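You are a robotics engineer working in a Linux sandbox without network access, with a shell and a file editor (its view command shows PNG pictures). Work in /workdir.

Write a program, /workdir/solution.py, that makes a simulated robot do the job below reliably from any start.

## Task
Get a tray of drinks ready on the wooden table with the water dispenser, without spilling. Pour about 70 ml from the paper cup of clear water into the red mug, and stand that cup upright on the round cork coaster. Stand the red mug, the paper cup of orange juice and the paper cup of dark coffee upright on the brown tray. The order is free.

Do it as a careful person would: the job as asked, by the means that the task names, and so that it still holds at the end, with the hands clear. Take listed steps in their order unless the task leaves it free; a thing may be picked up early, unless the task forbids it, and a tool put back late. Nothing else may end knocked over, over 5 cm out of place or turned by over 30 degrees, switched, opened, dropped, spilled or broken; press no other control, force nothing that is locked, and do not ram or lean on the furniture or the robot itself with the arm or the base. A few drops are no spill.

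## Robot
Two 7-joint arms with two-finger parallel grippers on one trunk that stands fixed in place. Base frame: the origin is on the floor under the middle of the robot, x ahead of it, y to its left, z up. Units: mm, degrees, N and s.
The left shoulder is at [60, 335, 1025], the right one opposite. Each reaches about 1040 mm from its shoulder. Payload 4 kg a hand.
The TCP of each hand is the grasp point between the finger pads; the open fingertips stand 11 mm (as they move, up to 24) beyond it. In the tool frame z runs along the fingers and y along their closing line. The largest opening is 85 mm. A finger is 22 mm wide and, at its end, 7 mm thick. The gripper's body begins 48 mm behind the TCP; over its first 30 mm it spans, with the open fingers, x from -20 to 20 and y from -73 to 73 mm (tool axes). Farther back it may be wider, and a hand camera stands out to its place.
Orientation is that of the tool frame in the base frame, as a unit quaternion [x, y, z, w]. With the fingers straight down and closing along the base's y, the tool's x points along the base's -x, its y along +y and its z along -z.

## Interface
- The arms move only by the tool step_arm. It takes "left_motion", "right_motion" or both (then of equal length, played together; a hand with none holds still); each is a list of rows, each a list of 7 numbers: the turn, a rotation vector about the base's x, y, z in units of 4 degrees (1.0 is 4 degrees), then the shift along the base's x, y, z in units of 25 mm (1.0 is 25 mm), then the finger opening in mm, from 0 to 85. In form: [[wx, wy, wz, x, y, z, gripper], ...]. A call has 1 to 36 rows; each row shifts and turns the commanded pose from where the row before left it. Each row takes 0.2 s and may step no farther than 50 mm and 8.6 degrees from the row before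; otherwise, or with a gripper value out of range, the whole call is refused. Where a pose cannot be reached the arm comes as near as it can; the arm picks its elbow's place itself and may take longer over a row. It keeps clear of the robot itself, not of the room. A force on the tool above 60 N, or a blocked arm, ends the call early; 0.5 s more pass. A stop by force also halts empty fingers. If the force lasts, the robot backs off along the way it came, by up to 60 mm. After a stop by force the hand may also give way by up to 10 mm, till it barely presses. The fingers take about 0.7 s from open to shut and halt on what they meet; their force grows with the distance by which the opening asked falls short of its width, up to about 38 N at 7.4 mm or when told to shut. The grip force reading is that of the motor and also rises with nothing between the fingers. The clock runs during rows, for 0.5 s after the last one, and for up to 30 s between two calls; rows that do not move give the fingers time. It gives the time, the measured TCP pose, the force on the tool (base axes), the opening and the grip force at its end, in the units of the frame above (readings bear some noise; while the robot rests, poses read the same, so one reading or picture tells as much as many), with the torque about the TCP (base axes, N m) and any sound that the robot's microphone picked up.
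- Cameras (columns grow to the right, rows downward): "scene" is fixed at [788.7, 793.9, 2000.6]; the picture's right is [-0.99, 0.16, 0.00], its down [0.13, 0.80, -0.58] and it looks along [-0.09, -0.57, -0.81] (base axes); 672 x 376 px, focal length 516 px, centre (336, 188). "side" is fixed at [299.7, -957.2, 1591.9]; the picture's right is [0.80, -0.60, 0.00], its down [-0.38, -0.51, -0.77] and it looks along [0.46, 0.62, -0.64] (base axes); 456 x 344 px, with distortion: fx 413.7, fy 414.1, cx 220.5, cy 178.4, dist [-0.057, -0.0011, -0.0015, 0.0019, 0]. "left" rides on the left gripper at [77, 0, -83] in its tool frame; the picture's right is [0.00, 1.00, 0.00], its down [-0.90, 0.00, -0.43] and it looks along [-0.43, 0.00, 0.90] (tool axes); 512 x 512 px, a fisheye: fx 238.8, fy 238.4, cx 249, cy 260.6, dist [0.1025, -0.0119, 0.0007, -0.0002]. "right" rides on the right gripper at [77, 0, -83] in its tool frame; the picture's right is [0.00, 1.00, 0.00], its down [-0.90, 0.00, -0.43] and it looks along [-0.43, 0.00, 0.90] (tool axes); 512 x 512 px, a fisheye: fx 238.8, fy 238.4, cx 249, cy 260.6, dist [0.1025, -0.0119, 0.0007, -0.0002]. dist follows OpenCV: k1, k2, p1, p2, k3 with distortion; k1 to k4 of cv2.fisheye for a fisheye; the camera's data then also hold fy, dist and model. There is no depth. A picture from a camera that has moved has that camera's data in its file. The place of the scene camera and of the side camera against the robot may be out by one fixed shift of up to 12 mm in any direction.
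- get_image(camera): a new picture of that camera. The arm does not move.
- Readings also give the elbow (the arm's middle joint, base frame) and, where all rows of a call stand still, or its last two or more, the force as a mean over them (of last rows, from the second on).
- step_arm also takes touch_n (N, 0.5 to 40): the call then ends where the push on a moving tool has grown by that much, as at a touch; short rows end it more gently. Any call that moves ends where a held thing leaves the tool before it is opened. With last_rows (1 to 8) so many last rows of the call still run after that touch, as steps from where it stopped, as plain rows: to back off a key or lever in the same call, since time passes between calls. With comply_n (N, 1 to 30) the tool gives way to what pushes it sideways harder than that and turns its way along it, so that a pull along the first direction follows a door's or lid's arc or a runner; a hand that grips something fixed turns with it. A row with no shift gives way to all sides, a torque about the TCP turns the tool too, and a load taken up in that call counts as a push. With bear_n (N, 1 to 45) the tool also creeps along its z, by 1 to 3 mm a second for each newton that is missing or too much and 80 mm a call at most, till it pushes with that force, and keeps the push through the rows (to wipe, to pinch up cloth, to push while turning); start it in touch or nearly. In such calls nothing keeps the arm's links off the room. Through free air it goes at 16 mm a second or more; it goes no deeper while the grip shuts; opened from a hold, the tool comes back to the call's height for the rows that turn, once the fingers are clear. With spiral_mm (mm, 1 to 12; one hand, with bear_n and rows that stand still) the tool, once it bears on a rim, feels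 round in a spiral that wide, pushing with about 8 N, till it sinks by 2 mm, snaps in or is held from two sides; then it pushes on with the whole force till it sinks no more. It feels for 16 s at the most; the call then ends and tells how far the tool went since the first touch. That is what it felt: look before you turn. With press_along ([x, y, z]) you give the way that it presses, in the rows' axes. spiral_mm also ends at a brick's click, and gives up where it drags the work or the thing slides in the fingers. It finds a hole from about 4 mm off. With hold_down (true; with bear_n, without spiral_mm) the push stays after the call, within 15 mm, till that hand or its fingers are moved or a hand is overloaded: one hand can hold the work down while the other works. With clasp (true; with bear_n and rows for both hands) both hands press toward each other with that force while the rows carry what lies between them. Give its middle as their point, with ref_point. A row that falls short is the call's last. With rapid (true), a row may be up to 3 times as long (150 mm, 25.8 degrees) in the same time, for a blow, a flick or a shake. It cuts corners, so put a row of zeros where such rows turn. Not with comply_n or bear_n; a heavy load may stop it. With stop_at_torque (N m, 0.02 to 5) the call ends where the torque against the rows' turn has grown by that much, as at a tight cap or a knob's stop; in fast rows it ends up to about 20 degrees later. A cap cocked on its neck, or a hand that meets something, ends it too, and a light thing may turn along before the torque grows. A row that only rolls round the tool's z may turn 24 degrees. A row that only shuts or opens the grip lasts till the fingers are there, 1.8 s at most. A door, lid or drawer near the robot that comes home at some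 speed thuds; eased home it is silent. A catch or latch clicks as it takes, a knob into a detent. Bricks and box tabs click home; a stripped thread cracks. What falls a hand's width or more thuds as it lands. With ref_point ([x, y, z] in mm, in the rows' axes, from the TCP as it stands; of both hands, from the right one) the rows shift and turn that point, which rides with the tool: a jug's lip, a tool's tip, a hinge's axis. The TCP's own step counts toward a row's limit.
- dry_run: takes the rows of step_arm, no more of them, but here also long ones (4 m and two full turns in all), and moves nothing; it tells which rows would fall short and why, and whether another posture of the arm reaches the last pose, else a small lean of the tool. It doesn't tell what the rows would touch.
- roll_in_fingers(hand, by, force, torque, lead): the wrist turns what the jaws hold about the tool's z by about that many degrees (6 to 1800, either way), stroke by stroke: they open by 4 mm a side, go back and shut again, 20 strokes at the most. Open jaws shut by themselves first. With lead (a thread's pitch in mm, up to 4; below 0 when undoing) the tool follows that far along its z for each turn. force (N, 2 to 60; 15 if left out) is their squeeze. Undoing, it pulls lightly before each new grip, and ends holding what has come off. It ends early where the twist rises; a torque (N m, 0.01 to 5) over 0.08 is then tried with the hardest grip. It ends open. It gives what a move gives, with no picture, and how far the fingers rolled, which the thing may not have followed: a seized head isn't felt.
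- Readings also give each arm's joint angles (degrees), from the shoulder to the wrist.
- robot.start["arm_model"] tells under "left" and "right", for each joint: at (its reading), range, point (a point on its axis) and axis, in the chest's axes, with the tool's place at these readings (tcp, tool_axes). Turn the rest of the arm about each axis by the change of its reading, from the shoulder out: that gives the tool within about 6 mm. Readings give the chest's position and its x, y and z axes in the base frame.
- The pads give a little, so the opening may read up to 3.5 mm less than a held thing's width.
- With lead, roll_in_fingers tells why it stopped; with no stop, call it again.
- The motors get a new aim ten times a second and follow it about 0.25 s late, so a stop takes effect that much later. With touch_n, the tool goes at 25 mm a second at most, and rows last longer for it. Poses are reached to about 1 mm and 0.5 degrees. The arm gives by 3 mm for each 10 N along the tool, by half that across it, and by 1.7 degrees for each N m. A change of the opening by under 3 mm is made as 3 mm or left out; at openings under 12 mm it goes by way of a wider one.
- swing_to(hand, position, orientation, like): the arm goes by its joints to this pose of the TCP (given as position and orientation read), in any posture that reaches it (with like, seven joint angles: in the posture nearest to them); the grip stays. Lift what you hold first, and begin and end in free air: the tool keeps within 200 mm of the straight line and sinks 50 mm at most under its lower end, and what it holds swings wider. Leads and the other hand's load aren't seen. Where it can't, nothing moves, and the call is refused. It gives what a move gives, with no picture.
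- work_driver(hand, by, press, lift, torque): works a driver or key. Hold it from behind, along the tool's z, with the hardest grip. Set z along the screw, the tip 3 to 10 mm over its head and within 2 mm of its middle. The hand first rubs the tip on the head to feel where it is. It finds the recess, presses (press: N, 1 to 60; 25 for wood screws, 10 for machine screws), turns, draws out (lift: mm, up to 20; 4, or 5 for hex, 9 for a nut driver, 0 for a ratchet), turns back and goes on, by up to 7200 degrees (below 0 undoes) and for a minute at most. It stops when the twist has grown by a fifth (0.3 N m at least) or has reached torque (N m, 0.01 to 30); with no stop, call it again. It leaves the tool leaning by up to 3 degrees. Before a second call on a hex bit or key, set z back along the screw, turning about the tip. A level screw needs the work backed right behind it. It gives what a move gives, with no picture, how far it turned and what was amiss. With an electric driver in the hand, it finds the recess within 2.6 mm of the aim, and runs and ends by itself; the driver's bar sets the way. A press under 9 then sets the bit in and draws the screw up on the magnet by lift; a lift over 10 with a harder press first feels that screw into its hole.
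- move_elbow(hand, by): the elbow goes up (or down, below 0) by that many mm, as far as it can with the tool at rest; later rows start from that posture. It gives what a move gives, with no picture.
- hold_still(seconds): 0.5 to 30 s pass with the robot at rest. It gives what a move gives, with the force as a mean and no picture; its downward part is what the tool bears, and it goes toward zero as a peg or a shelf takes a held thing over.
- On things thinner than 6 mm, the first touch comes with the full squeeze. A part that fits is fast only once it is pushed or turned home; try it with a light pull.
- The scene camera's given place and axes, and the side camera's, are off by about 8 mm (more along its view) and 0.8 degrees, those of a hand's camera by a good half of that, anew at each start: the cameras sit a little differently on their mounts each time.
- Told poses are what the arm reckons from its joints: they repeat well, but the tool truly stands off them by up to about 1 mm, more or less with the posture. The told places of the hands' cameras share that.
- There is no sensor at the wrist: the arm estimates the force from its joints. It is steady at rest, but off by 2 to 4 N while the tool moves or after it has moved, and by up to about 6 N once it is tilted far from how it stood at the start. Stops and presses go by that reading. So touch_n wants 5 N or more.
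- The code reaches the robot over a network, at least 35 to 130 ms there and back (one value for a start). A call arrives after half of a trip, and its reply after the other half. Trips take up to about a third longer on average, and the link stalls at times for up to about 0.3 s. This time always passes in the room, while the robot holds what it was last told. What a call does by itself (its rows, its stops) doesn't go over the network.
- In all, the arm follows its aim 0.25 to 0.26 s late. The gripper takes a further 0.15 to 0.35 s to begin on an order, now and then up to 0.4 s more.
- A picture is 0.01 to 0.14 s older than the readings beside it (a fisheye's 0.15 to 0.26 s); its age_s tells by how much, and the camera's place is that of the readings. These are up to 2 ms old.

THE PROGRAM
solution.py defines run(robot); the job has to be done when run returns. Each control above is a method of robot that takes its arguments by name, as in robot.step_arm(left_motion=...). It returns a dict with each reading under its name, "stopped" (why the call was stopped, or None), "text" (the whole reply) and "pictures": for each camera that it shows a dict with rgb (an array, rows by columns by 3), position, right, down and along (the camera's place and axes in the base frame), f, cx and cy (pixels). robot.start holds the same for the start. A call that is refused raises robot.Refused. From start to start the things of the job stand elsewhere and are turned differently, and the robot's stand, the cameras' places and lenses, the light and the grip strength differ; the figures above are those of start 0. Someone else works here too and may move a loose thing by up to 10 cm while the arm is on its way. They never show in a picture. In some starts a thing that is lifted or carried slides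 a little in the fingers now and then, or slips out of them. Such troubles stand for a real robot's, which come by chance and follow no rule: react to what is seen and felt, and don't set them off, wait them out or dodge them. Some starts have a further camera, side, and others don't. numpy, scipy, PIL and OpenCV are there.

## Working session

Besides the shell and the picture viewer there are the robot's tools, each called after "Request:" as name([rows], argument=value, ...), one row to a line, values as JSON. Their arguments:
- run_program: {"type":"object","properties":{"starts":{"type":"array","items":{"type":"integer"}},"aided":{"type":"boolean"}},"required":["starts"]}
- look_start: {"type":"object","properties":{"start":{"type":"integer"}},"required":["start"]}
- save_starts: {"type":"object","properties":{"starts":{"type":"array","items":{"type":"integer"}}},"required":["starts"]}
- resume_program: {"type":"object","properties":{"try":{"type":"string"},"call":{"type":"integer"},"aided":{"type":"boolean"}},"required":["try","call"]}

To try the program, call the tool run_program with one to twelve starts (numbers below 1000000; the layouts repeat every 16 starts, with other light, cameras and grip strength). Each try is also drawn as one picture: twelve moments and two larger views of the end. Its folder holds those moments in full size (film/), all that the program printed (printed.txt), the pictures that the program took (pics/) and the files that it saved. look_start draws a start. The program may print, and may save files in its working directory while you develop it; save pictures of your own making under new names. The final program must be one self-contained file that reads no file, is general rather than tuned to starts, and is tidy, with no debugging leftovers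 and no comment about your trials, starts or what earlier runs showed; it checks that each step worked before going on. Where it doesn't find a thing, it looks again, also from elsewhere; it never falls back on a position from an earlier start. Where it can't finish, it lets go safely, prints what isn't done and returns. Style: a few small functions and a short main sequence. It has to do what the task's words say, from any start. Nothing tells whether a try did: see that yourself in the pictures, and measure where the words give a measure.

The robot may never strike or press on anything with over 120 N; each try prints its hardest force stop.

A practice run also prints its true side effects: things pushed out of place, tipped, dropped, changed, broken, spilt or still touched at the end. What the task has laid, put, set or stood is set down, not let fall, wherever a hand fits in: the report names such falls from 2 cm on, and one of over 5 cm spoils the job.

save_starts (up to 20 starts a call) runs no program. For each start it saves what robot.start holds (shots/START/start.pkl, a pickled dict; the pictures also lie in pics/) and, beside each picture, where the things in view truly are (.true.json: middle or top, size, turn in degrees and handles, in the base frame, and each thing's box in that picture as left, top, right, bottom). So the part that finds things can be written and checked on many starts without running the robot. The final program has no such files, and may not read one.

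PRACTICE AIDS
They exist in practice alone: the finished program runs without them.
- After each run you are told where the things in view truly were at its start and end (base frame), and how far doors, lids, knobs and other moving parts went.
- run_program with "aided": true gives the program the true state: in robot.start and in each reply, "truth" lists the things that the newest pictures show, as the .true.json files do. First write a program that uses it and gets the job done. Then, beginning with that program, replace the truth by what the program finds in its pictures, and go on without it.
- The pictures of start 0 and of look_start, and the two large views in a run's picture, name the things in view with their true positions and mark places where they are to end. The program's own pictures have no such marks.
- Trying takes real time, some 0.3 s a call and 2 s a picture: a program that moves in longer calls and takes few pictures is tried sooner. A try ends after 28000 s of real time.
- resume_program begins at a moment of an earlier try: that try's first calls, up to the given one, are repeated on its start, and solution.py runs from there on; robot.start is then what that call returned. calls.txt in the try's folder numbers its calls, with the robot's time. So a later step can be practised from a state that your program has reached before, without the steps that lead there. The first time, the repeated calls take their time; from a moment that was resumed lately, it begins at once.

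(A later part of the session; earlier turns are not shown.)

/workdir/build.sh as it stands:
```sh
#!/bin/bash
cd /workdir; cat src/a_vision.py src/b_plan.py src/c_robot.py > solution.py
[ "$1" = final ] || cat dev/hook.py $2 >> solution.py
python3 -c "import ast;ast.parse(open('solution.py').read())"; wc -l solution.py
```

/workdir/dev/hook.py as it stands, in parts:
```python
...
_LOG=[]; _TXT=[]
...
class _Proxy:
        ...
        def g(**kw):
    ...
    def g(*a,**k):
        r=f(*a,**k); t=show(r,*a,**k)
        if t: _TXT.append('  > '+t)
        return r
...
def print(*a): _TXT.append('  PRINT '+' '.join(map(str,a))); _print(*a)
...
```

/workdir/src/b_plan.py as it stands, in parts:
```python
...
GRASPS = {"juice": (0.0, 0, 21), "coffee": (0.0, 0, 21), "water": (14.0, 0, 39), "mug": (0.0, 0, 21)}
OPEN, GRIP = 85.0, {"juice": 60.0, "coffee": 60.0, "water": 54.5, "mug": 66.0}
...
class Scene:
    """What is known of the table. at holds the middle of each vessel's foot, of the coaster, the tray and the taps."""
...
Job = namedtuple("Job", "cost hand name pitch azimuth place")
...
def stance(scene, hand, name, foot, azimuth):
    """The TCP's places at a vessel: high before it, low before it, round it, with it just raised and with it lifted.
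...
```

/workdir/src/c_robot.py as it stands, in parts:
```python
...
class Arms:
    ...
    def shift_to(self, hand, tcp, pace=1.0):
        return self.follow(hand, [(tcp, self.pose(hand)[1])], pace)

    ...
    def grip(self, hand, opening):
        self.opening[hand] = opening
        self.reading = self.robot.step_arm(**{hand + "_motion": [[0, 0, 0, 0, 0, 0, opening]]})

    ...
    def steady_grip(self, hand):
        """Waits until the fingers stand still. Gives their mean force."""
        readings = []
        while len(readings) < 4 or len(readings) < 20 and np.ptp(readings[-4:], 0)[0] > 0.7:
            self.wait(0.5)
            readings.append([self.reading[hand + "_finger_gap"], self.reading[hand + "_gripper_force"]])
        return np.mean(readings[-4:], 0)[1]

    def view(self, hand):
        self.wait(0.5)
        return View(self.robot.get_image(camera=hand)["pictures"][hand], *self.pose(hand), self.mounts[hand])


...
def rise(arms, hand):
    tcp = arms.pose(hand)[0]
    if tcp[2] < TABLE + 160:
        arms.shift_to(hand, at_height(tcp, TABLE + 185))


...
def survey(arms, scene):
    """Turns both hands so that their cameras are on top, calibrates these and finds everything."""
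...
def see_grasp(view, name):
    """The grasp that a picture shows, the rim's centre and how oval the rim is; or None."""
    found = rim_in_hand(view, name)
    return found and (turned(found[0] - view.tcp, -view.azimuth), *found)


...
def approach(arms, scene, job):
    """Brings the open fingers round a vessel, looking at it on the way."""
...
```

```bash
cd /workdir; cat > dev/e_deep.py <<'E'
def _run(robot):
    arms,scene=Arms(robot),Scene(); survey(arms,scene); H='left'; name='water'
    def true():
        v=arms.view(H); T=[t for t in _LOG[-1]['truth'] if t['name']=='paper cup']
        c=min(T,key=lambda t:np.linalg.norm(np.array(t['centre'])-v.tcp)); g=see_grasp(v,name)
        return '%s t%d (%s)'%(np.array(c['centre'])-[780,80,790],c['tilt'],g and g[0].round(1))
    for grasp,ask in (((9.0,0,36),56.0),((6.0,0,34),57.0)):
        for pitch in (30,40,50):
            GRASPS[name]=grasp; GRIP[name]=ask
            job=Job(0,H,name,pitch,-20,None)
            try: approach(arms,scene,job)
            except Setback as e: print(grasp,pitch,e); rise(arms,H); continue
            a=true(); arms.grip(H,ask+10); arms.grip(H,ask); F=arms.steady_grip(H); g=arms.reading[H+'_finger_gap']; b=true()
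            print(grasp,pitch,a,'->',b,'gap %.1f F %.1f'%(g,F))
            arms.grip(H,OPEN); s=stance(scene,H,name,scene.at[name],-20); arms.shift_to(H,s.low); arms.shift_to(H,s.high)
E
./build.sh dev dev/e_deep.py
```

```text
1317 solution.py
```

Request:
run_program(starts=[10], aided=true)

```text
start 10: the program ran to its end; ended at 217 s after 155 calls; force stops 0; side effects: none; picture: runs/027_start10/film.png
truly, at the start (base frame, mm): paper cup middle [783.0, 83.0, 790.0], turned -59.0 degrees; mug middle [732.0, -224.0, 797.0], turned -86.0 degrees; coaster top [653.0, -16.0, 756.0], turned 162.0 degrees; tray top [817.0, -563.0, 754.0], turned -20.0 degrees; paper cup middle [663.0, 290.0, 790.0], turned 136.0 degrees; paper cup middle [947.0, 182.0, 790.0], turned 122.0 degrees
truly, at the end (base frame, mm): paper cup middle [785.0, 78.0, 790.0], turned -61.0 degrees; mug middle [732.0, -224.0, 797.0], turned -86.0 degrees; coaster top [653.0, -16.0, 756.0], turned 162.0 degrees; tray top [817.0, -563.0, 754.0], turned -20.0 degrees; paper cup middle [663.0, 290.0, 790.0], turned 136.0 degrees; paper cup middle [947.0, 182.0, 790.0], turned 122.0 degrees; coaster middle [653.0, -16.0, 753.0], turned 162.0 degrees; drip grille middle [897.0, -232.0, 776.0], turned -90.0 degrees; drip tray middle [896.0, -232.0, 767.0], turned -90.0 degrees; mug middle [1100.0, 232.0, 797.0], turned -90.0 degrees; water dispenser middle [1006.0, -232.0, 933.0], turned -90.0 degrees
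truly, parts that move: hot tap lever turns from 0 (shut) to 13 (open) degrees: -0 at the start, -0 to -0 on the way, -0 at the end; cold tap lever turns from 0 (shut) to 13 (open) degrees: -0 at the start, -0 to -0 on the way, -0 at the end
(9.0, 0, 36) 30 [3. 3. 0.] t0 ([ 8.5 -0.1 36.8]) -> [3. 2. 0.] t0 ([ 8.5 -0.3 36.8]) gap 57.0 F 1.7
(9.0, 0, 36) 40 [3. 2. 0.] t0 ([ 8.6 -0.4 37.1]) -> [3. 2. 0.] t0 ([ 9.2 -1.  37.2]) gap 57.0 F 1.6
(9.0, 0, 36) 50 [3. 2. 0.] t0 ([ 8.8 -0.4 35. ]) -> [4. 0. 0.] t0 ([ 9.4 -0.7 34.9]) gap 57.0 F 2.2
(6.0, 0, 34) 30 [4. 0. 0.] t0 ([ 5.6 -0.3 34.2]) -> [4. 0. 0.] t0 ([ 5.7 -0.5 34.1]) gap 57.9 F 2.0
(6.0, 0, 34) 40 [4. 0. 0.] t0 ([ 5.8 -0.2 34.2]) -> [ 4. -1.  0.] t0 ([ 6.1 -0.6 33.9]) gap 57.9 F 2.2
(6.0, 0, 34) 50 [ 4. -1.  0.] t0 ([ 6.6 -0.1 33.2]) -> [ 5. -2.  0.] t0 ([ 8.  -0.7 32.6]) gap 57.9 F 2.1
```

```bash
cd /workdir && ls && cat build.sh && wc -l src/*.py && cat src/c_robot.py
```

```text
build.sh
dev
pics
runs
shots
solution.py
src
src_ctx4
start0
#!/bin/bash
cd /workdir; cat src/a_vision.py src/b_plan.py src/c_robot.py > solution.py
[ "$1" = final ] || cat dev/hook.py $2 >> solution.py
python3 -c "import ast;ast.parse(open('solution.py').read())"; wc -l solution.py
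  382 src/a_vision.py
  363 src/b_plan.py
  507 src/c_robot.py
 1252 total


# ---------------------------------------------------------------- moving the arms

class Setback(Exception):
    """A step did not work out."""


class Arms:
    def __init__(self, robot):
        self.robot, self.reading = robot, robot.start
        self.opening = {hand: OPEN for hand in SHOULDER}
        self.mounts = {hand: np.zeros(6) for hand in SHOULDER}

    def pose(self, hand):
        return np.array(self.reading[hand + "_position"]), Rotation.from_quat(self.reading[hand + "_orientation"]).as_matrix()

    def motion(self, hand, points, turns):
        spins = (turns[1:] * turns[:-1].inv()).as_rotvec(degrees=True)
        return {hand + "_motion": [[*spin / 4, *shift / 25, self.opening[hand]] for spin, shift in zip(spins, np.diff(points, axis=0))]}

    def through(self, hand, poses):
        points, axes = zip(self.pose(hand), *poses)
        return np.array(points), Rotation.from_matrix(axes)

    def reaches(self, hand, poses):
        try:
            return bool(poses) and "every row is in reach" in self.robot.dry_run(**self.motion(hand, *self.through(hand, poses)))["text"]
        except self.robot.Refused:
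            return False

    def follow(self, hand, poses, pace=1.0):
        """Moves through poses, starting and stopping softly. Tells whether the last one was reached."""
        points, turns = self.through(hand, poses)
        lengths = np.linalg.norm(np.diff(points, axis=0), axis=1)
        angles = np.degrees((turns[1:] * turns[:-1].inv()).magnitude())
        effort = np.cumsum([0, *np.maximum(lengths / 45, angles / 7.5) + 1e-6])
        rows = max(1.5 * effort[-1] / pace, 0.7 * np.sqrt(lengths.sum()), 2)
        parts = int(np.ceil(rows / 36))
        share = np.linspace(0, 1, int(np.ceil(rows / parts)) + 1)
        for part in range(parts):
            at = np.minimum((part + share ** 2 * (3 - 2 * share)) / parts, 1) * effort[-1]
            between = np.column_stack([np.interp(at, effort, column) for column in points.T])
            self.reading = self.robot.step_arm(**self.motion(hand, between, Slerp(effort, turns)(at)))
            if self.reading["stopped"]:
                return False
        return np.linalg.norm(self.pose(hand)[0] - points[-1]) < 8

    def go(self, hand, poses, pace=1.0):
        if not poses or not self.follow(hand, poses, pace):
            raise Setback(f"the {hand} hand did not get through")

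    def shift_to(self, hand, tcp, pace=1.0):
        return self.follow(hand, [(tcp, self.pose(hand)[1])], pace)

    def swing(self, hand, tcp, axes, posture):
        self.reading = self.robot.swing_to(hand=hand, position=tcp.tolist(), like=posture,
                                           orientation=Rotation.from_matrix(axes).as_quat().tolist())

    def grip(self, hand, opening):
        self.opening[hand] = opening
        self.reading = self.robot.step_arm(**{hand + "_motion": [[0, 0, 0, 0, 0, 0, opening]]})

    def wait(self, seconds):
        self.reading = self.robot.hold_still(seconds=seconds)

    def steady_grip(self, hand):
        """Waits until the fingers stand still. Gives their mean force."""
        readings = []
        while len(readings) < 4 or len(readings) < 20 and np.ptp(readings[-4:], 0)[0] > 0.7:
            self.wait(0.5)
            readings.append([self.reading[hand + "_finger_gap"], self.reading[hand + "_gripper_force"]])
        return np.mean(readings[-4:], 0)[1]

    def view(self, hand):
        self.wait(0.5)
        return View(self.robot.get_image(camera=hand)["pictures"][hand], *self.pose(hand), self.mounts[hand])


def outward(hand):
    return 1 if hand == "left" else -1


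def lookout(hand, azimuth):
    return SHOULDER[hand] + 370 * heading(0.6 * azimuth) + 215 * UP, tool_axes(azimuth, 50)


def resting(hand):
    azimuth = 70 * outward(hand)
    return SHOULDER[hand] + 560 * heading(azimuth) + 70 * UP, tool_axes(azimuth, 40)


def settle(arms, hand):
    """Brings an arm, from near its resting place, to rest there, if it can with the elbow up."""
    try:
        arms.swing(hand, *resting(hand), [-75, 10, -5, 110, 0, 15, 0])
    except arms.robot.Refused:
        arms.go(hand, [resting(hand)])


def rise(arms, hand):
    tcp = arms.pose(hand)[0]
    if tcp[2] < TABLE + 160:
        arms.shift_to(hand, at_height(tcp, TABLE + 185))


def travel(arms, scene, hand, end):
    """Takes a hand round the obstacles to a level pose. Tells whether it got there."""
    for _ in range(3):
        path = route(scene, hand, arms.pose(hand), end)
        if not arms.reaches(hand, path):
            return False
        if arms.follow(hand, path):
            return True
        if scene.load:
            check_load(arms, scene, hand)
    return False


def rest(arms, scene, hand):
    if np.linalg.norm(arms.pose(hand)[0] - resting(hand)[0]) > 20:
        rise(arms, hand)
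        if not travel(arms, scene, hand, resting(hand)):
            travel(arms, scene, hand, lookout(hand, 0))
            arms.go(hand, [lookout(hand, 0), lookout(hand, 55 * outward(hand))])
        settle(arms, hand)


# ---------------------------------------------------------------- looking

NEEDED = {*DRINKS, "coaster", "tray", "taps"}
LOOKOUTS = ({"left": (0, -40), "right": (0, 40, -55)}, {"left": (-20, -55, 25), "right": (20, 55, -25, -75)})


def sightings(scene, view):
    """Where the things stand that a picture shows, by name, and the tray's direction."""
    tray, yaw = find_tray(view, scene.at.get("tray")) or (None, None)
    places = {name: place for name, place in (("coaster", find_coaster(view)), ("tray", tray)) if place is not None}
    for name, rim in find_vessels(view, scene.at.items()).items():
        top = scene.support(rim) + size(name)[1]
        places[name] = view.eye + (rim - view.eye) * (top - view.eye[2]) / (rim[2] - view.eye[2]) - size(name)[1] * UP
    places.pop(scene.held, None)
    return places, yaw


def note(scene, view, anywhere=()):
    """Enters what a picture shows into the scene. Gives the names of the things that it shows.

    Left out as mix-ups are a vessel where a closer look showed another one, and a thing far from where it was,
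    unless it may be anywhere.
    """
    (places, yaw), seen = sightings(scene, view), set()
    for name, place in places.items():
        doubt, shift = 3 * view.pixel_size(place) / view.steepness(place), flat(place - scene.at.get(name, place))
        taken = name in DRINKS and any(scene.doubt[other] < doubt for other in scene.vessels_at(place) - {name})
        if taken or shift > 160 and name not in anywhere:
            continue
        seen.add(name)
        moved = shift > 3 + doubt + scene.doubt.get(name, 0)
        if moved or doubt < scene.doubt.get(name, np.inf) + 0.5:
            scene.at[name], scene.doubt[name] = place, doubt
            scene.tray_yaw = yaw if name == "tray" else scene.tray_yaw
        if name == "mug":
            scene.handle_votes = scene.handle_votes * (0 if moved else 0.5) + handle_votes(view, place + MUG_H * UP)
    if not scene.load:
        scene.wood |= shows_wood(view, TABLE_CELLS)
    return seen


def overviews(arms, lookouts):
    """Pictures of the table from high above, by one hand after the other."""
    views = []
    for hand, azimuths in lookouts.items():
        for azimuth in azimuths:
            arms.go(hand, [lookout(hand, azimuth)])
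            views.append(arms.view(hand))
        arms.go(hand, [lookout(hand, 55 * outward(hand))])
        settle(arms, hand)
    return views


def survey(arms, scene):
    """Turns both hands so that their cameras are on top, calibrates these and finds everything."""
    for hand in SHOULDER:
        arms.go(hand, [(lookout(hand, 0)[0], arms.pose(hand)[1])])
        arms.swing(hand, *lookout(hand, 0), [0, -10, 0, 95, 0, 55, 0])
    views = []
    for lookouts in LOOKOUTS * 2:
        views += overviews(arms, lookouts)
        calibrate(views, list(arms.mounts.values()))
        taps = find_taps(views)
        if taps is not None:
            scene.at["taps"] = taps
        for view in views:
            note(scene, view, NEEDED)
        if NEEDED <= set(scene.at):
            return
    raise Setback("not found: " + ", ".join(sorted(NEEDED - set(scene.at))))


def look_for(arms, scene, hand, name):
    """Looks from one place after another at where a thing last was, until it shows."""
    for pose in viewpoints(scene, hand, scene.at[name], arms.pose(hand)):
        if travel(arms, scene, hand, pose) and name in note(scene, arms.view(hand)):
            return True
    return False


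def find_again(arms, scene, names):
    """Looks for things over the whole table and then from near by. Those that stay unseen are given up."""
    for hand in SHOULDER:
        rest(arms, scene, hand)
    missing = set(names)
    for again, lookouts in enumerate(LOOKOUTS):
        for view in overviews(arms, lookouts) if missing else ():
            missing -= note(scene, view, missing if again else ())
    for hand in SHOULDER:
        missing = {name for name in missing if not look_for(arms, scene, hand, name)}
        rest(arms, scene, hand)
    scene.given_up |= missing


# ---------------------------------------------------------------- taking and putting

def see_grasp(view, name):
    """The grasp that a picture shows, the rim's centre and how oval the rim is; or None."""
    found = rim_in_hand(view, name)
    return found and (turned(found[0] - view.tcp, -view.azimuth), *found)


def check_load(arms, scene, hand):
    """Notes where the held vessel sits in the fingers. Gives the picture, the rim's centre and how oval the rim is."""
    for _ in range(3):
        if arms.reading["stopped"]:
            arms.steady_grip(hand)
        view = arms.view(hand)
        found = see_grasp(view, scene.held)
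        if found and found[0][2] > -12:
            scene.load = scene.load._replace(grasp=found[0] - scene.grasp_error)
            return view, *found[1:]
    name, scene.load = scene.held, None
    raise Setback(f"the {name} has left the fingers")


def approach(arms, scene, job):
    """Brings the open fingers round a vessel, looking at it on the way."""
    hand, name, planned, axes = job.hand, job.name, scene.at[job.name], tool_axes(job.azimuth, job.pitch)

    def look():
        if name not in note(scene, arms.view(hand)) or flat(scene.at[name] - planned) > 15:
            raise Setback(f"the {name} is not where it was")
        if not np.isfinite(pick_costs(scene, hand, name)[PITCHES == job.pitch, AZIMUTHS == job.azimuth]).all():
            raise Setback(f"there is no room at the {name}")
        return stance(scene, hand, name, scene.at[name], job.azimuth)

    arms.go(hand, route(scene, hand, arms.pose(hand), (stance(scene, hand, name, planned, job.azimuth).high, axes)))
    arms.go(hand, [(look().low, axes)])
    around = look().around
    if name == "mug" and handle_in_way(scene, job.azimuth):
        arms.go(hand, [(around - STAND_OFF * heading(job.azimuth), axes)], 0.5)
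    for _ in range(3):
        arms.go(hand, [(around, axes)], 0.3)
        found = see_grasp(arms.view(hand), name)
        if not found:
            break
        miss = turned(found[0] - GRASPS[name], job.azimuth) * [1, 1, 0]
        if flat(miss) < 5:
            scene.at[name] = at_height(found[1], scene.at[name][2])
            return
        around = around + miss
    raise Setback(f"the {name} is not between the fingers")


def close_on(arms, hand, name):
    """Shuts the fingers on a vessel. They may hunt on a paper cup and then hold it slackly; that is done anew."""
    for least_force in (1.5, 1.4, 1.2, 1.0, 0) if name == "water" else (1.0, 0.8, 0):
        if name != "mug":
            arms.grip(hand, GRIP[name] + 10)
        arms.grip(hand, GRIP[name])
        if arms.steady_grip(hand) > least_force:
            return


def carry(arms, scene, hand, pose, pace):
    """Takes the held vessel straight to a pose, looking at it after each stop and at the end."""
    for _ in range(4):
        arrived = arms.follow(hand, [pose], pace)
        check_load(arms, scene, hand)
        if arrived:
            return
    raise Setback(f"the {scene.held} cannot be moved")


def lift(arms, scene, job):
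    """Grips the vessel that stands between the fingers, sees that it comes along, and lifts it."""
    hand, name, foot, axes = job.hand, job.name, scene.at[job.name], tool_axes(job.azimuth, job.pitch)
    close_on(arms, hand, name)
    standing = see_grasp(arms.view(hand), name)
    if not standing:
        raise Setback(f"the {name} does not show in the fingers")
    scene.grasp_error = (standing[1][2] - foot[2] - size(name)[1]) * UP
    scene.load = planned_load(scene, job)
    carry(arms, scene, hand, (stance(scene, hand, name, foot, job.azimuth).raised, axes), 0.15)
    if scene.sunk > FIRST_LIFT - 5:
        scene.load = None
        raise Setback(f"the {name} does not come along")
    carry(arms, scene, hand, (stance(scene, hand, name, foot, job.azimuth).lifted, axes), 1)


def put(arms, scene, hand, places):
    """Stands the held vessel at the first of the places that the hand can get to, and sees that it stands."""
    name, pitch = scene.held, scene.load.pitch
    for place in places:
        for azimuth in ways_to_put(scene, hand, place):
            if travel(arms, scene, hand, (stance(scene, hand, name, place, azimuth).lifted, tool_axes(azimuth, pitch))) \
                    and lower(arms, scene, hand, place, azimuth):
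                return release(arms, scene, hand, place, azimuth)
    raise Setback(f"the {name} cannot be set down")


def lower(arms, scene, hand, place, azimuth):
    """Lowers the held vessel till its foot is on the place, allowing for how it sits in the fingers."""
    axes = tool_axes(azimuth, scene.load.pitch)
    for height in (15, 0, 0, 0):
        check_load(arms, scene, hand)
        target = stance(scene, hand, scene.held, place, azimuth).around + height * UP
        if np.linalg.norm(arms.pose(hand)[0] - target) < 4 and not height:
            return True
        arms.follow(hand, [(target, axes)], 0.6 if height else 0.15)
    rise(arms, hand)
    return False


def release(arms, scene, hand, place, azimuth):
    name, handle = scene.held, scene.load.handle
    arms.grip(hand, OPEN)
    away = stance(scene, hand, name, place, azimuth)
    scene.at[name], scene.doubt[name], scene.load = place, 5, None
    if name == "mug":
        scene.handle_votes = 1.0 * (abs(wrap(HANDLE_WAYS - handle - azimuth)) <= 2)
    seen = set()
    for tcp in (away.low, away.high):
        arms.go(hand, [(tcp, arms.pose(hand)[1])])
        seen |= note(scene, arms.view(hand))
    if name not in seen:
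        raise Setback(f"the {name} does not show where it was put")


def places_for(arms, scene, job):
    """Where the held vessel is to go: its place, newly looked at, and failing that any place where it is safe."""
    name = scene.held
    if job.place[2] == TABLE:
        yield job.place
    elif look_for(arms, scene, job.hand, "coaster" if name == "water" else "tray"):
        yield from sorted((place for place, _ in scene.homes(name)), key=lambda place: flat(place - job.place))
    yield from safe_places(arms, scene, job.hand)


def safe_places(arms, scene, hand):
    return [scene.at[scene.held], *sorted(scene.bare_spots(scene.held), key=lambda spot: flat(spot - arms.pose(hand)[0]))[:12]]


# ---------------------------------------------------------------- pouring

def tilt_to_leave(depth):
    """The tilt after which the water stands so far under the cup's rim."""
    return np.interp(depth, (10, 28, 33.6, 42, 51.3, 59, 76), (24, 45, 50, 56, 62, 68, 84))


def ml_under_rim(depth):
    return np.pi * (inner_radius(0) ** 3 - inner_radius(depth) ** 3) / (3 * 0.12) / 1000


def read_level(arms, scene, hand):
    """Measures how far under its rim the water stands in the held cup, and by that how much has been poured."""
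    depths = []
    for _ in range(6):
        depths += filter(None, [water_depth(*check_load(arms, scene, hand))])
        if len(depths) > 1 and np.ptp(depths[-2:]) < 0.7:
            break
    if not depths:
        raise Setback("the water level does not show")
    depth = np.median(depths[-3:])
    scene.first_depth = scene.first_depth or depth
    scene.poured_ml = ml_under_rim(depth) - ml_under_rim(scene.first_depth)
    return depth


def go_to_mug(arms, scene, hand):
    """Brings the held cup over the mug. Gives the azimuth and the side to pour with."""
    if look_for(arms, scene, hand, "mug"):
        for azimuth, side in ways_to_pour(scene, hand):
            if travel(arms, scene, hand, pour_pose(scene, azimuth, scene.load.pitch, side, 0)):
                return azimuth, side
    raise Setback("the cup cannot be brought to the mug")


def tip(arms, scene, hand, azimuth, side, dry, tilt):
    """Tilts the cup as far as stays dry and, if the mug then shows under its lip, on to pour; then back. Tells whether it poured."""
    def swing(end, pace):
        start = np.degrees(np.arccos(np.clip((arms.pose(hand)[1] @ tool_axes(0, scene.load.pitch).T)[2, 2], -1, 1)))
        return arms.follow(hand, [pour_pose(scene, azimuth, scene.load.pitch, side, t) for t in np.linspace(start, end, 9)[1:]], pace)

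    poured = False
    if swing(dry, 0.8):
        view, rim = arms.view(hand), scene.at["mug"] + MUG_H * UP
        centre, radius, _, share = fit_outline(view, view.white, rim, MUG_R)
        if share > 0.3 and abs(radius - MUG_R) < 3 and flat(centre - rim) < 6 and swing(tilt, 0.2):
            arms.wait(3)
            poured = True
    if not any(swing(0, 0.6) for _ in range(4)):
        raise Setback("the cup does not come upright")
    arms.wait(1)
    return poured


def pour(arms, scene, hand):
    """Pours into the mug until the level in the cup has sunk by the wanted amount.

    The cup may lean in the fingers, so it is first tilted too little; what it then keeps tells the right tilt.
    """
    depths, way, extra = np.arange(10, 76, 0.1), None, -7.0
    depth = read_level(arms, scene, hand)
    last_tilt = tilt_to_leave(np.interp(ml_under_rim(scene.first_depth) + WANTED_ML, ml_under_rim(depths), depths))
    for _ in range(7):
        if scene.poured:
            return
        if scene.sunk > 12:
            raise Setback("the cup has slid in the fingers")
        way, grasp = way or go_to_mug(arms, scene, hand), scene.load.grasp
        tipped = tip(arms, scene, hand, *way, min(tilt_to_leave(depth) - 13, 38), last_tilt + extra)
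        depth = read_level(arms, scene, hand)
        if tipped:
            extra += min(last_tilt - tilt_to_leave(depth), 10)
        else:
            way = None
        extra -= 5 * (np.linalg.norm(scene.load.grasp - grasp) > 1.7)
    if not scene.poured:
        raise Setback("the water does not run out")


# ---------------------------------------------------------------- the job

def do(arms, scene, job):
    """Moves one vessel, pouring on the way if that is due. After a setback the hand ends empty and clear."""
    try:
        approach(arms, scene, job)
        lift(arms, scene, job)
        if pours(scene, job):
            pour(arms, scene, job.hand)
        put(arms, scene, job.hand, places_for(arms, scene, job))
        scene.relays[job.name] += job.place[2] == TABLE
    except (Setback, arms.robot.Refused) as setback:
        print("Setback:", setback)
        scene.failed_jobs.append(job)
        let_go(arms, scene, job.hand)
        if not look_for(arms, scene, job.hand, job.name):
            find_again(arms, scene, [job.name])
    rest(arms, scene, job.hand)


def let_go(arms, scene, hand):
    if scene.load:
        with contextlib.suppress(Setback):
            put(arms, scene, hand, safe_places(arms, scene, hand))
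    if scene.load:
        raise Setback(f"the {scene.held} is still held, for want of a place to stand it")
    arms.grip(hand, OPEN)
    rise(arms, hand)


def next_job(arms, scene):
    for job in plan(scene):
        poses = rehearsal(scene, job, arms.pose(job.hand))
        if poses and arms.reaches(job.hand, poses[1:]):
            return job
    raise Setback("no way is left to go on")


def work(arms, scene):
    """Does job after job, until a last look at the whole table shows that nothing is left to do."""
    for _ in range(30):
        if not scene.pending():
            find_again(arms, scene, {*DRINKS, "coaster", "tray"} - scene.given_up)
            if not scene.pending():
                return
        job = next_job(arms, scene)
        do(arms, scene, job)
        if sum(failed.name == job.name for failed in scene.failed_jobs) > 7:
            scene.given_up.add(job.name)


def report(scene):
    print(f"Poured {scene.poured_ml:.0f} ml of {WANTED_ML:.0f} ml.")
    for name in DRINKS:
        if not NEEDED <= set(scene.at) or name in scene.given_up or name == scene.held or not scene.is_home(name):
            print(f"Not done: the {name} does not stand ready on the {'coaster' if name == 'water' else 'tray'}.")


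def run(robot):
    arms, scene = Arms(robot), Scene()
    try:
        survey(arms, scene)
        work(arms, scene)
    except (Setback, robot.Refused) as setback:
        print("Stopped:", setback)
    report(scene)
```

```bash
cd /workdir && cat src/b_plan.py
```

```text
# ---------------------------------------------------------------- what stands where

WANTED_ML = 70.0
DRINKS = ("juice", "coffee", "water", "mug")
TRAY_SLOTS = np.array([[-82.0, -36, 0], [0, 36, 0], [82, -36, 0]])
TABLE_CELLS = grid([650, -300, TABLE], 900, 10)

# A grasp tells where a held vessel's rim is: ahead of the TCP, to its left and above it.
# The water is held near its centre of mass, where it does not turn in the fingers when it is tilted.
GRASPS = {"juice": (0.0, 0, 21), "coffee": (0.0, 0, 21), "water": (14.0, 0, 39), "mug": (0.0, 0, 21)}
OPEN, GRIP = 85.0, {"juice": 60.0, "coffee": 60.0, "water": 54.5, "mug": 66.0}
Load = namedtuple("Load", "name grasp pitch handle")


def size(name):
    """Radius and height of a vessel."""
    return (MUG_R, MUG_H) if "mug" in name else (CUP_R, CUP_H)


class Scene:
    """What is known of the table. at holds the middle of each vessel's foot, of the coaster, the tray and the taps."""

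    def __init__(self):
        self.at, self.doubt = {}, {}
        self.tray_yaw = None
        self.handle_votes = np.zeros(len(HANDLE_WAYS))
        self.wood = np.zeros(TABLE_CELLS.shape[:2], bool)
        self.given_up, self.failed_jobs, self.relays = set(), [], Counter()
        self.load, self.grasp_error = None, 0.0
        self.first_depth, self.poured_ml = None, 0.0

    @property
    def poured(self):
        return self.poured_ml > WANTED_ML - 5

    @property
    def held(self):
        return self.load and self.load.name

    def grasp(self, name):
        return self.load.grasp if name == self.held else GRASPS[name]

    @property
    def sunk(self):
        """How far the held vessel has slid down in the fingers."""
        return GRASPS[self.held][2] - self.load.grasp[2]

    @property
    def handle(self):
        return HANDLE_WAYS[self.handle_votes.argmax()]

    def with_moved(self, name, place):
        scene = copy.copy(self)
        scene.at = {**self.at, name: place}
        return scene

    def with_load(self, load):
        scene = copy.copy(self)
        scene.load = load
        return scene

    def on_tray_axes(self, points):
        return (points - self.at["tray"]) @ turn(self.tray_yaw * UP)

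    def support(self, point):
        """The height of what a vessel at that point stands on."""
        if "coaster" in self.at and flat(point - self.at["coaster"]) < COASTER_R:
            return TABLE + COASTER_H
        on_tray = "tray" in self.at and (abs(self.on_tray_axes(point)[:2]) < np.add(TRAY_HALF, TRAY_CORNER)).all()
        return TABLE + TRAY_FLOOR * on_tray

    def vessels_at(self, place, within=40):
        return {name for name in DRINKS if name in self.at and name != self.held and flat(self.at[name] - place) < within}

    def tray_slots(self):
        """Three places in a zigzag on the tray; of the two zigzags the one more in use, or else the farther one."""
        patterns = [self.at["tray"] + (TRAY_SLOTS * [1, side, 1]) @ turn(self.tray_yaw * UP).T for side in (1, -1)]
        return max(patterns, key=lambda slots: (sum(len(self.vessels_at(slot)) for slot in slots),
                                                flat(slots - SHOULDER["right"]).sum()))

    def is_home(self, name):
        """Whether a vessel is finished with. One that is on the tray but off its slots is so once all are there."""
        if name == "water":
            return self.poured and flat(self.at[name] - self.at["coaster"]) < 14
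        on_tray = {other for other in DRINKS if (abs(self.on_tray_axes(self.at[other])[:2]) < [96, 50]).all()}
        in_slot = flat(self.tray_slots() - self.at[name]).min() < 15
        return (self.poured or name != "mug") and name in on_tray and (in_slot or on_tray >= {"juice", "coffee", "mug"})

    def pending(self):
        """The vessels that are not yet where they are to end, and with which one can still go on."""
        if self.given_up & {"coaster", "tray"}:
            return []
        stuck = {"water", "mug"} if self.given_up & {"water", "mug"} and not self.poured else set()
        return [name for name in DRINKS if name not in stuck | self.given_up and not self.is_home(name)]

    def homes(self, name):
        """The free places where a vessel may end, with costs that have far tray slots filled first and the mug come last."""
        if name == "water":
            return [(self.at["coaster"], 0)]
        slots = [slot for slot in self.tray_slots() if not self.vessels_at(slot, 90) - {name}]
        away = [flat(slot - SHOULDER["right"]) for slot in slots]
        wait = 100 if name == "mug" and len(slots) > 1 else 0
        return [(slot, wait + 0.4 * (max(away) - distance)) for slot, distance in zip(slots, away)]

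    def bare_spots(self, name):
        """Places on bare table with room to set a vessel down."""
        wood = ndimage.binary_closing(self.wood, iterations=2)
        spots = TABLE_CELLS[::5, ::5][ndimage.distance_transform_edt(wood)[::5, ::5] >= 6.5]
        beside_tray = flat(np.maximum(abs(self.on_tray_axes(spots)) - [*TRAY_HALF, 0], 0)) > TRAY_CORNER + 70
        roomy = self.clearance(spots[:, None], np.array([MUG_R]), name) > 40
        return spots[beside_tray & roomy & (flat(spots - self.at["coaster"]) > COASTER_R + 70)]

    def posts(self, without):
        """The obstacles as rows of: middle x, y, top, half length, half width, and the radius added round that."""
        x, y, _ = self.at["taps"]
        rows = [[x + 122, y, TABLE + 390, 118, 119, 20], [x + 819, y, 3000, 500, 3000, 0]]
        for name in {*DRINKS, "other mug"} & set(self.at) - {without}:
            radius, height = size(name)
            rows.append([*(self.at[name] + height * UP), 0, 0, radius])
            if "mug" in name:
                rows += handle_posts(self.at[name], self.handle if name == "mug" else -90)
        return np.array(rows)

    def clearance(self, centres, radii, without):
        return clearance(centres, radii, self.posts(without))


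def handle_posts(foot, way):
    return [[*(foot + out * heading(way) + (MUG_H - 13) * UP), 0, 0, 9] for out in (50, 68)]


def clearance(centres, radii, posts):
    """The least gap between a set of balls (the last but one axis of centres) and upright posts."""
    offset = centres[..., None, :] - posts[:, :3]
    aside = flat(np.maximum(abs(offset[..., :2]) - posts[:, 3:5], 0)) - posts[:, 5]
    above = offset[..., 2]
    gap = np.where((aside > 0) & (above > 0), np.hypot(aside, above), np.maximum(aside, above))
    return (gap.min(-1) - radii).min(-1)


# ---------------------------------------------------------------- planning

SHOULDER = {"left": np.array([60.0, 335, 1025]), "right": np.array([60.0, -335, 1025])}
HAND_LENGTH = 309.5
STAND_OFF, FIRST_LIFT, LIFT, LIFTING_REACH = 56.0, 14.0, 125.0, 920.0
PITCHES, AZIMUTHS, POUR_SIDES = np.arange(20, 61, 10), np.arange(-180, 180, 10), np.array([-65, -45, -20, 20, 45, 65])
Job = namedtuple("Job", "cost hand name pitch azimuth place")
Stance = namedtuple("Stance", "high low around raised lifted")


def tool_axes(azimuth, pitch):
    """Tool orientations with the fingers pitched down, closing level, and the camera on top."""
    azimuth, pitch = np.broadcast_arrays(azimuth, np.radians(pitch))
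    cos, sin = np.cos(pitch)[..., None], np.sin(pitch)[..., None]
    ahead = heading(azimuth)
    return np.stack([sin * ahead + cos * UP, heading(azimuth - 90), cos * ahead - sin * UP], -1)


def stance(scene, hand, name, foot, azimuth):
    """The TCP's places at a vessel: high before it, low before it, round it, with it just raised and with it lifted.

    A rim that has moved ahead in the fingers has done so by leaning, so the foot is still where it was gripped.
    At full stretch the arm cannot raise a load, so a far vessel is drawn in meanwhile.
    """
    around = foot + size(name)[1] * UP - turned([GRASPS[name][0], *scene.grasp(name)[1:]], azimuth)
    back, reach = around - STAND_OFF * heading(azimuth), around - SHOULDER[hand]
    drawn = around - np.maximum(flat(reach) - LIFTING_REACH, 0)[..., None] * heading(bearing(reach))
    return Stance(back + LIFT * UP, back + (GRASPS[name][2] + 35) * UP, around, drawn + FIRST_LIFT * UP, drawn + LIFT * UP)


def gripper_balls(opening=OPEN):
    """Balls (x, y, z, radius), in tool axes, round the gripper and the wrist."""
    shut = (OPEN - opening) / 2
    pairs = ((0, 45 - shut, 2, 10), (0, 49 - shut, -16, 12), (0, 54 - 0.8 * shut, -33, 15), (0, 53 - 0.25 * shut, -62, 22),
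             (0, 20, -68, 22), (-42, 12, -92, 19), (-42, 12, -112, 19), (60, 25, -147, 30))
    singles = [[79, 0, -97, 29], [0, 0, -100, 40], [0, 0, -150, 40], [0, 0, -200, 44], [0, 0, -255, 48], [0, 0, -309, 55]]
    return np.array([[x, side * y, z, r] for side in (-1, 1) for x, y, z, r in pairs] + singles, float)


def hand_balls(load):
    """Balls round the gripper and what it holds."""
    if load is None:
        return gripper_balls()
    radius, height = size(load.name)
    centres = [load.grasp + (radius - height - 6) * UP] + [66 * heading(load.handle) - 25 * UP] * (load.name == "mug")
    return np.vstack([gripper_balls(), np.column_stack([centres @ tool_axes(0, load.pitch), [radius, 14][:len(centres)]])])


def pose_costs(scene, hand, name, tcp, axes, balls=None):
    """How awkward tool poses are; infinite where out of reach or too near to anything but the named vessel."""
    wrist = tcp - HAND_LENGTH * axes[..., 2] - SHOULDER[hand]
    slack = np.minimum(722 - np.linalg.norm(wrist, axis=-1), flat(wrist) - 255)
    bend = np.degrees(np.arccos(np.clip(np.sum(axes[..., 2] * (heading(bearing(wrist)) - 0.7 * UP), -1) / 1.221, -1, 1)))
    inward = bearing(wrist) * (-1 if hand == "left" else 1)
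    reached = (slack > 0) & (bend < 85) & (inward < 68)
    gap, balls = np.zeros(reached.shape), hand_balls(scene.load) if balls is None else balls
    centres = np.broadcast_to(tcp, wrist.shape)[reached][:, None] + balls[:, :3] @ np.swapaxes(axes[reached], 1, 2)
    gap[reached] = scene.clearance(centres, balls[:, 3], name)
    return gap_cost(gap) + 0.3 * np.maximum(50 - slack, 0) + (bend / 18) ** 2


def gap_cost(gap):
    return np.where(gap > 4, 0.1 * np.maximum(30 - gap, 0) ** 2, np.inf)


def stance_costs(scene, hand, name, foot, pitches=PITCHES):
    """By pitch and azimuth, the cost of taking or leaving a vessel at a place."""
    axes, places = tool_axes(AZIMUTHS, pitches[:, None]), stance(scene, hand, name, foot, AZIMUTHS)
    return np.max([pose_costs(scene, hand, name, tcp, axes) for tcp in (*places, (places.low + places.around) / 2)], 0)


def handle_in_way(scene, azimuth):
    """Whether a finger that comes along this azimuth meets the mug's handle from the side, and so turns it away."""
    return abs(abs(wrap(scene.handle - azimuth)) - 88) < 38


def pick_costs(scene, hand, name):
    costs = stance_costs(scene, hand, name, scene.at[name]) + (abs(PITCHES[:, None] - 40) / 8) ** 2
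    for job in scene.failed_jobs:
        costs[PITCHES == job.pitch, AZIMUTHS == job.azimuth] += 40 * ((job.hand, job.name) == (hand, name))
    if name != "mug":
        return np.where((abs(PITCHES[:, None] - 40) <= 10) | (name != "water"), costs, np.inf)
    axes, tcp = tool_axes(AZIMUTHS, PITCHES[:, None]), stance(scene, hand, name, scene.at[name], AZIMUTHS).around
    balls, handle = gripper_balls(), np.array(handle_posts(scene.at[name], scene.handle))
    passing = 0.5 * gap_cost(clearance(tcp[:, None] + balls[:, :3] @ np.swapaxes(axes, -1, -2), balls[:, 3], handle))
    stroke = np.max([pose_costs(scene, hand, name, tcp + ahead * heading(AZIMUTHS), axes) for ahead in (-STAND_OFF, 12)], 0)
    return costs + np.where(handle_in_way(scene, AZIMUTHS), 150 + abs(wrap(scene.handle - AZIMUTHS)) + stroke, passing)


def pour_pose(scene, azimuth, pitch, side, tilt):
    """The tool pose that tilts the held cup to that side of the azimuth, with its lip just over the mug."""
    way = heading(azimuth + side)
    tipped = turn(tilt * np.cross(UP, way).reshape(-1, 3)).reshape(way.shape + (3,))
    lip = scene.at["mug"] - 12 * way + (MUG_H + min(14 + 27 / np.tan(np.radians(tilt + 7)), CUP_H + LIFT - MUG_H)) * UP
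    to_lip = turned(scene.grasp("water"), azimuth) + CUP_R * way
    return lip - (tipped @ to_lip[..., None])[..., 0], tipped @ tool_axes(azimuth, pitch)


def pour_costs(scene, hand, pitches=PITCHES):
    """By pitch, azimuth and side, the cost of pouring into the mug. Sideways is best: that way the cup cannot swivel."""
    pitch, azimuth, side = np.meshgrid(pitches, AZIMUTHS, POUR_SIDES, indexing="ij")
    poses, balls = [pour_pose(scene, azimuth, pitch, side, tilt) for tilt in (0, 30, 55, 80)], gripper_balls(GRIP["water"])
    return np.max([pose_costs(scene, hand, "water", *pose, balls) for pose in poses], 0) + 1.5 * (50 - abs(side))


def jobs_to(scene, name, places, pouring=False):
    """The ways for one hand to bring a vessel to one of the (place, cost)."""
    for hand in SHOULDER:
        pick = pick_costs(scene, hand, name)
        costs = pick.min(1)
        if pouring and np.isfinite(costs).any():
            costs = costs + pour_costs(scene, hand).min((1, 2))
        for place, extra in places if np.isfinite(costs).any() else ():
            total = costs + stance_costs(scene, hand, name, place).min(1) + extra
            yield from (Job(total[i], hand, name, PITCHES[i], AZIMUTHS[pick[i].argmin()], place)
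                        for i in np.flatnonzero(np.isfinite(total)))


def direct_jobs(scene, name):
    """The jobs that finish with a vessel; for a mug that waits for its water, these are the water's."""
    name = "water" if name == "mug" and not scene.poured else name
    return list(jobs_to(scene, name, scene.homes(name), name == "water" and not scene.poured))


def relay_jobs(scene, name):
    """Jobs that set a vessel down on the table where it is easier to go on with."""
    if scene.relays[name] > 2:
        return []
    spots = [spot for spot in scene.bare_spots(name) if flat(spot - scene.at[name]) > 60
             and max(flat(spot - shoulder) for shoulder in SHOULDER.values()) < 1000]
    ease = [sum(np.minimum(np.sort(stance_costs(scene, hand, name, spot).min(0))[:10], 80).mean() for hand in SHOULDER)
            for spot in spots]
    places = []
    for i in np.argsort(ease)[:10]:
        after = min([600, *(job.cost for job in direct_jobs(scene.with_moved(name, spots[i]), name))])
        places.append((spots[i], 30 + after + 0.5 * ease[i] + 100 * scene.relays[name]))
    return list(jobs_to(scene, name, places))


def plan(scene):
    """Yields what may be done next, the best first."""
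    pending = scene.pending()
    jobs = sorted((job for name in pending if scene.poured or name != "mug" for job in direct_jobs(scene, name)), key=lambda job: job.cost)
    yield from (job for job in jobs if job.cost < 60)
    relays = [job for name in pending for job in relay_jobs(scene, name)]
    yield from sorted([job for job in jobs if job.cost >= 60] + relays, key=lambda job: job.cost)


def route(scene, hand, start, end):
    """Poses that lead from one level tool pose to another round the shoulder and past the obstacles, or None."""
    def polar(tcp, axes):
        wrist = tcp - HAND_LENGTH * axes[:, 2] - SHOULDER[hand]
        aside = wrap(bearing(axes[:, 1]) + 90 - bearing(wrist))
        return np.array([flat(wrist), bearing(wrist), wrist[2], aside, np.degrees(np.arctan2(-axes[2, 2], axes[2, 0]))])

    share = np.linspace(0, 1, 13)[:, None]
    detours = np.array([[-back, 0, up, aside, 0] for back in range(0, 300, 50) for up in (0, 70, 140) for aside in (0, -35, 35)])
    steps = polar(*start) * (1 - share) + polar(*end) * share + np.sin(np.pi * share) * detours[:, None]
    radius, way, height, aside, pitch = np.moveaxis(steps, -1, 0)
    axes = tool_axes(way + aside, pitch)
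    tcp = SHOULDER[hand] + radius[..., None] * heading(way) + height[..., None] * UP + HAND_LENGTH * axes[..., 2]
    costs = pose_costs(scene, hand, scene.held, tcp, axes)[:, 1:-1]
    costs = costs.max(1) + 0.05 * abs(detours).sum(1)
    best = costs.argmin()
    return [*zip(tcp[best, 1:-1], axes[best, 1:-1]), end] if np.isfinite(costs[best]) else None


def viewpoints(scene, hand, place, start):
    """Poses, at the start's pitch, whose camera sees a place past the fingers and what they hold; the best first."""
    axes = tool_axes(AZIMUTHS, np.degrees(np.arctan2(-start[1][2, 2], start[1][2, 0])))
    ends = []
    for ahead, aside in ((170, 230), (170, -230), (330, 0)) if scene.load else ((100, 0), (100, 130), (100, -130), (250, 0)):
        tcp = at_height(place, TABLE + 240) - turned((ahead, aside, 0), AZIMUTHS)
        costs = pose_costs(scene, hand, scene.held, tcp, axes) + 0.05 * (flat(tcp - start[0]) + flat(place - start[0]))
        ends += [(costs[i], tcp[i], axes[i]) for i in np.argsort(costs)[:6:5] if np.isfinite(costs[i])]
    return [end[1:] for end in sorted(ends, key=lambda end: end[0])]


def best_few(costs, count):
    """The indices of the lowest finite costs."""
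    return [np.unravel_index(i, costs.shape) for i in np.argsort(costs, axis=None)[:min(count, np.isfinite(costs).sum())]]


def ways_to_put(scene, hand, place):
    """The azimuths at which the held vessel can be stood at a place."""
    return [AZIMUTHS[i] for i in best_few(stance_costs(scene, hand, scene.held, place, np.array([scene.load.pitch]))[0], 4)]


def ways_to_pour(scene, hand):
    """The (azimuth, side) with which the held cup can be poured into the mug."""
    return [(AZIMUTHS[i], POUR_SIDES[j]) for i, j in best_few(pour_costs(scene, hand, np.array([scene.load.pitch]))[0], 6)]


def planned_load(scene, job):
    handle = wrap(scene.handle - job.azimuth)
    nudged = np.clip(handle, -58, 58) if handle_in_way(scene, job.azimuth) else handle
    return Load(job.name, np.array(GRASPS[job.name]), job.pitch, nudged)


def pours(scene, job):
    return job.name == "water" and not scene.poured and job.place[2] > TABLE


def rehearsal(scene, job, start):
    """The main poses of a whole job; None if there is no route for a part of it."""
    hand, axes, pick = job.hand, tool_axes(job.azimuth, job.pitch), stance(scene, job.hand, job.name, scene.at[job.name], job.azimuth)
    loaded = scene.with_load(planned_load(scene, job))

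    def extended(poses, scene, endings):
        paths = ((route(scene, hand, poses[-1], ending[0]), ending) for ending in endings if poses)
        return next((poses + path[1:-1:2] + ending for path, ending in paths if path), None)

    def putting(azimuth):
        put = stance(loaded, hand, job.name, job.place, azimuth)
        return [(tcp, tool_axes(azimuth, job.pitch)) for tcp in (put.lifted, put.around, put.high)]

    poses = extended([start], scene, [[(tcp, axes) for tcp in (pick.high, pick.around, pick.lifted)]])
    if pours(scene, job):
        poses = extended(poses, loaded, ([pour_pose(loaded, azimuth, job.pitch, side, tilt) for tilt in (0, 40, 80, 40, 0)]
                                         for azimuth, side in ways_to_pour(loaded, hand)))
    return extended(poses, loaded, map(putting, ways_to_put(loaded, hand, job.place)))
```

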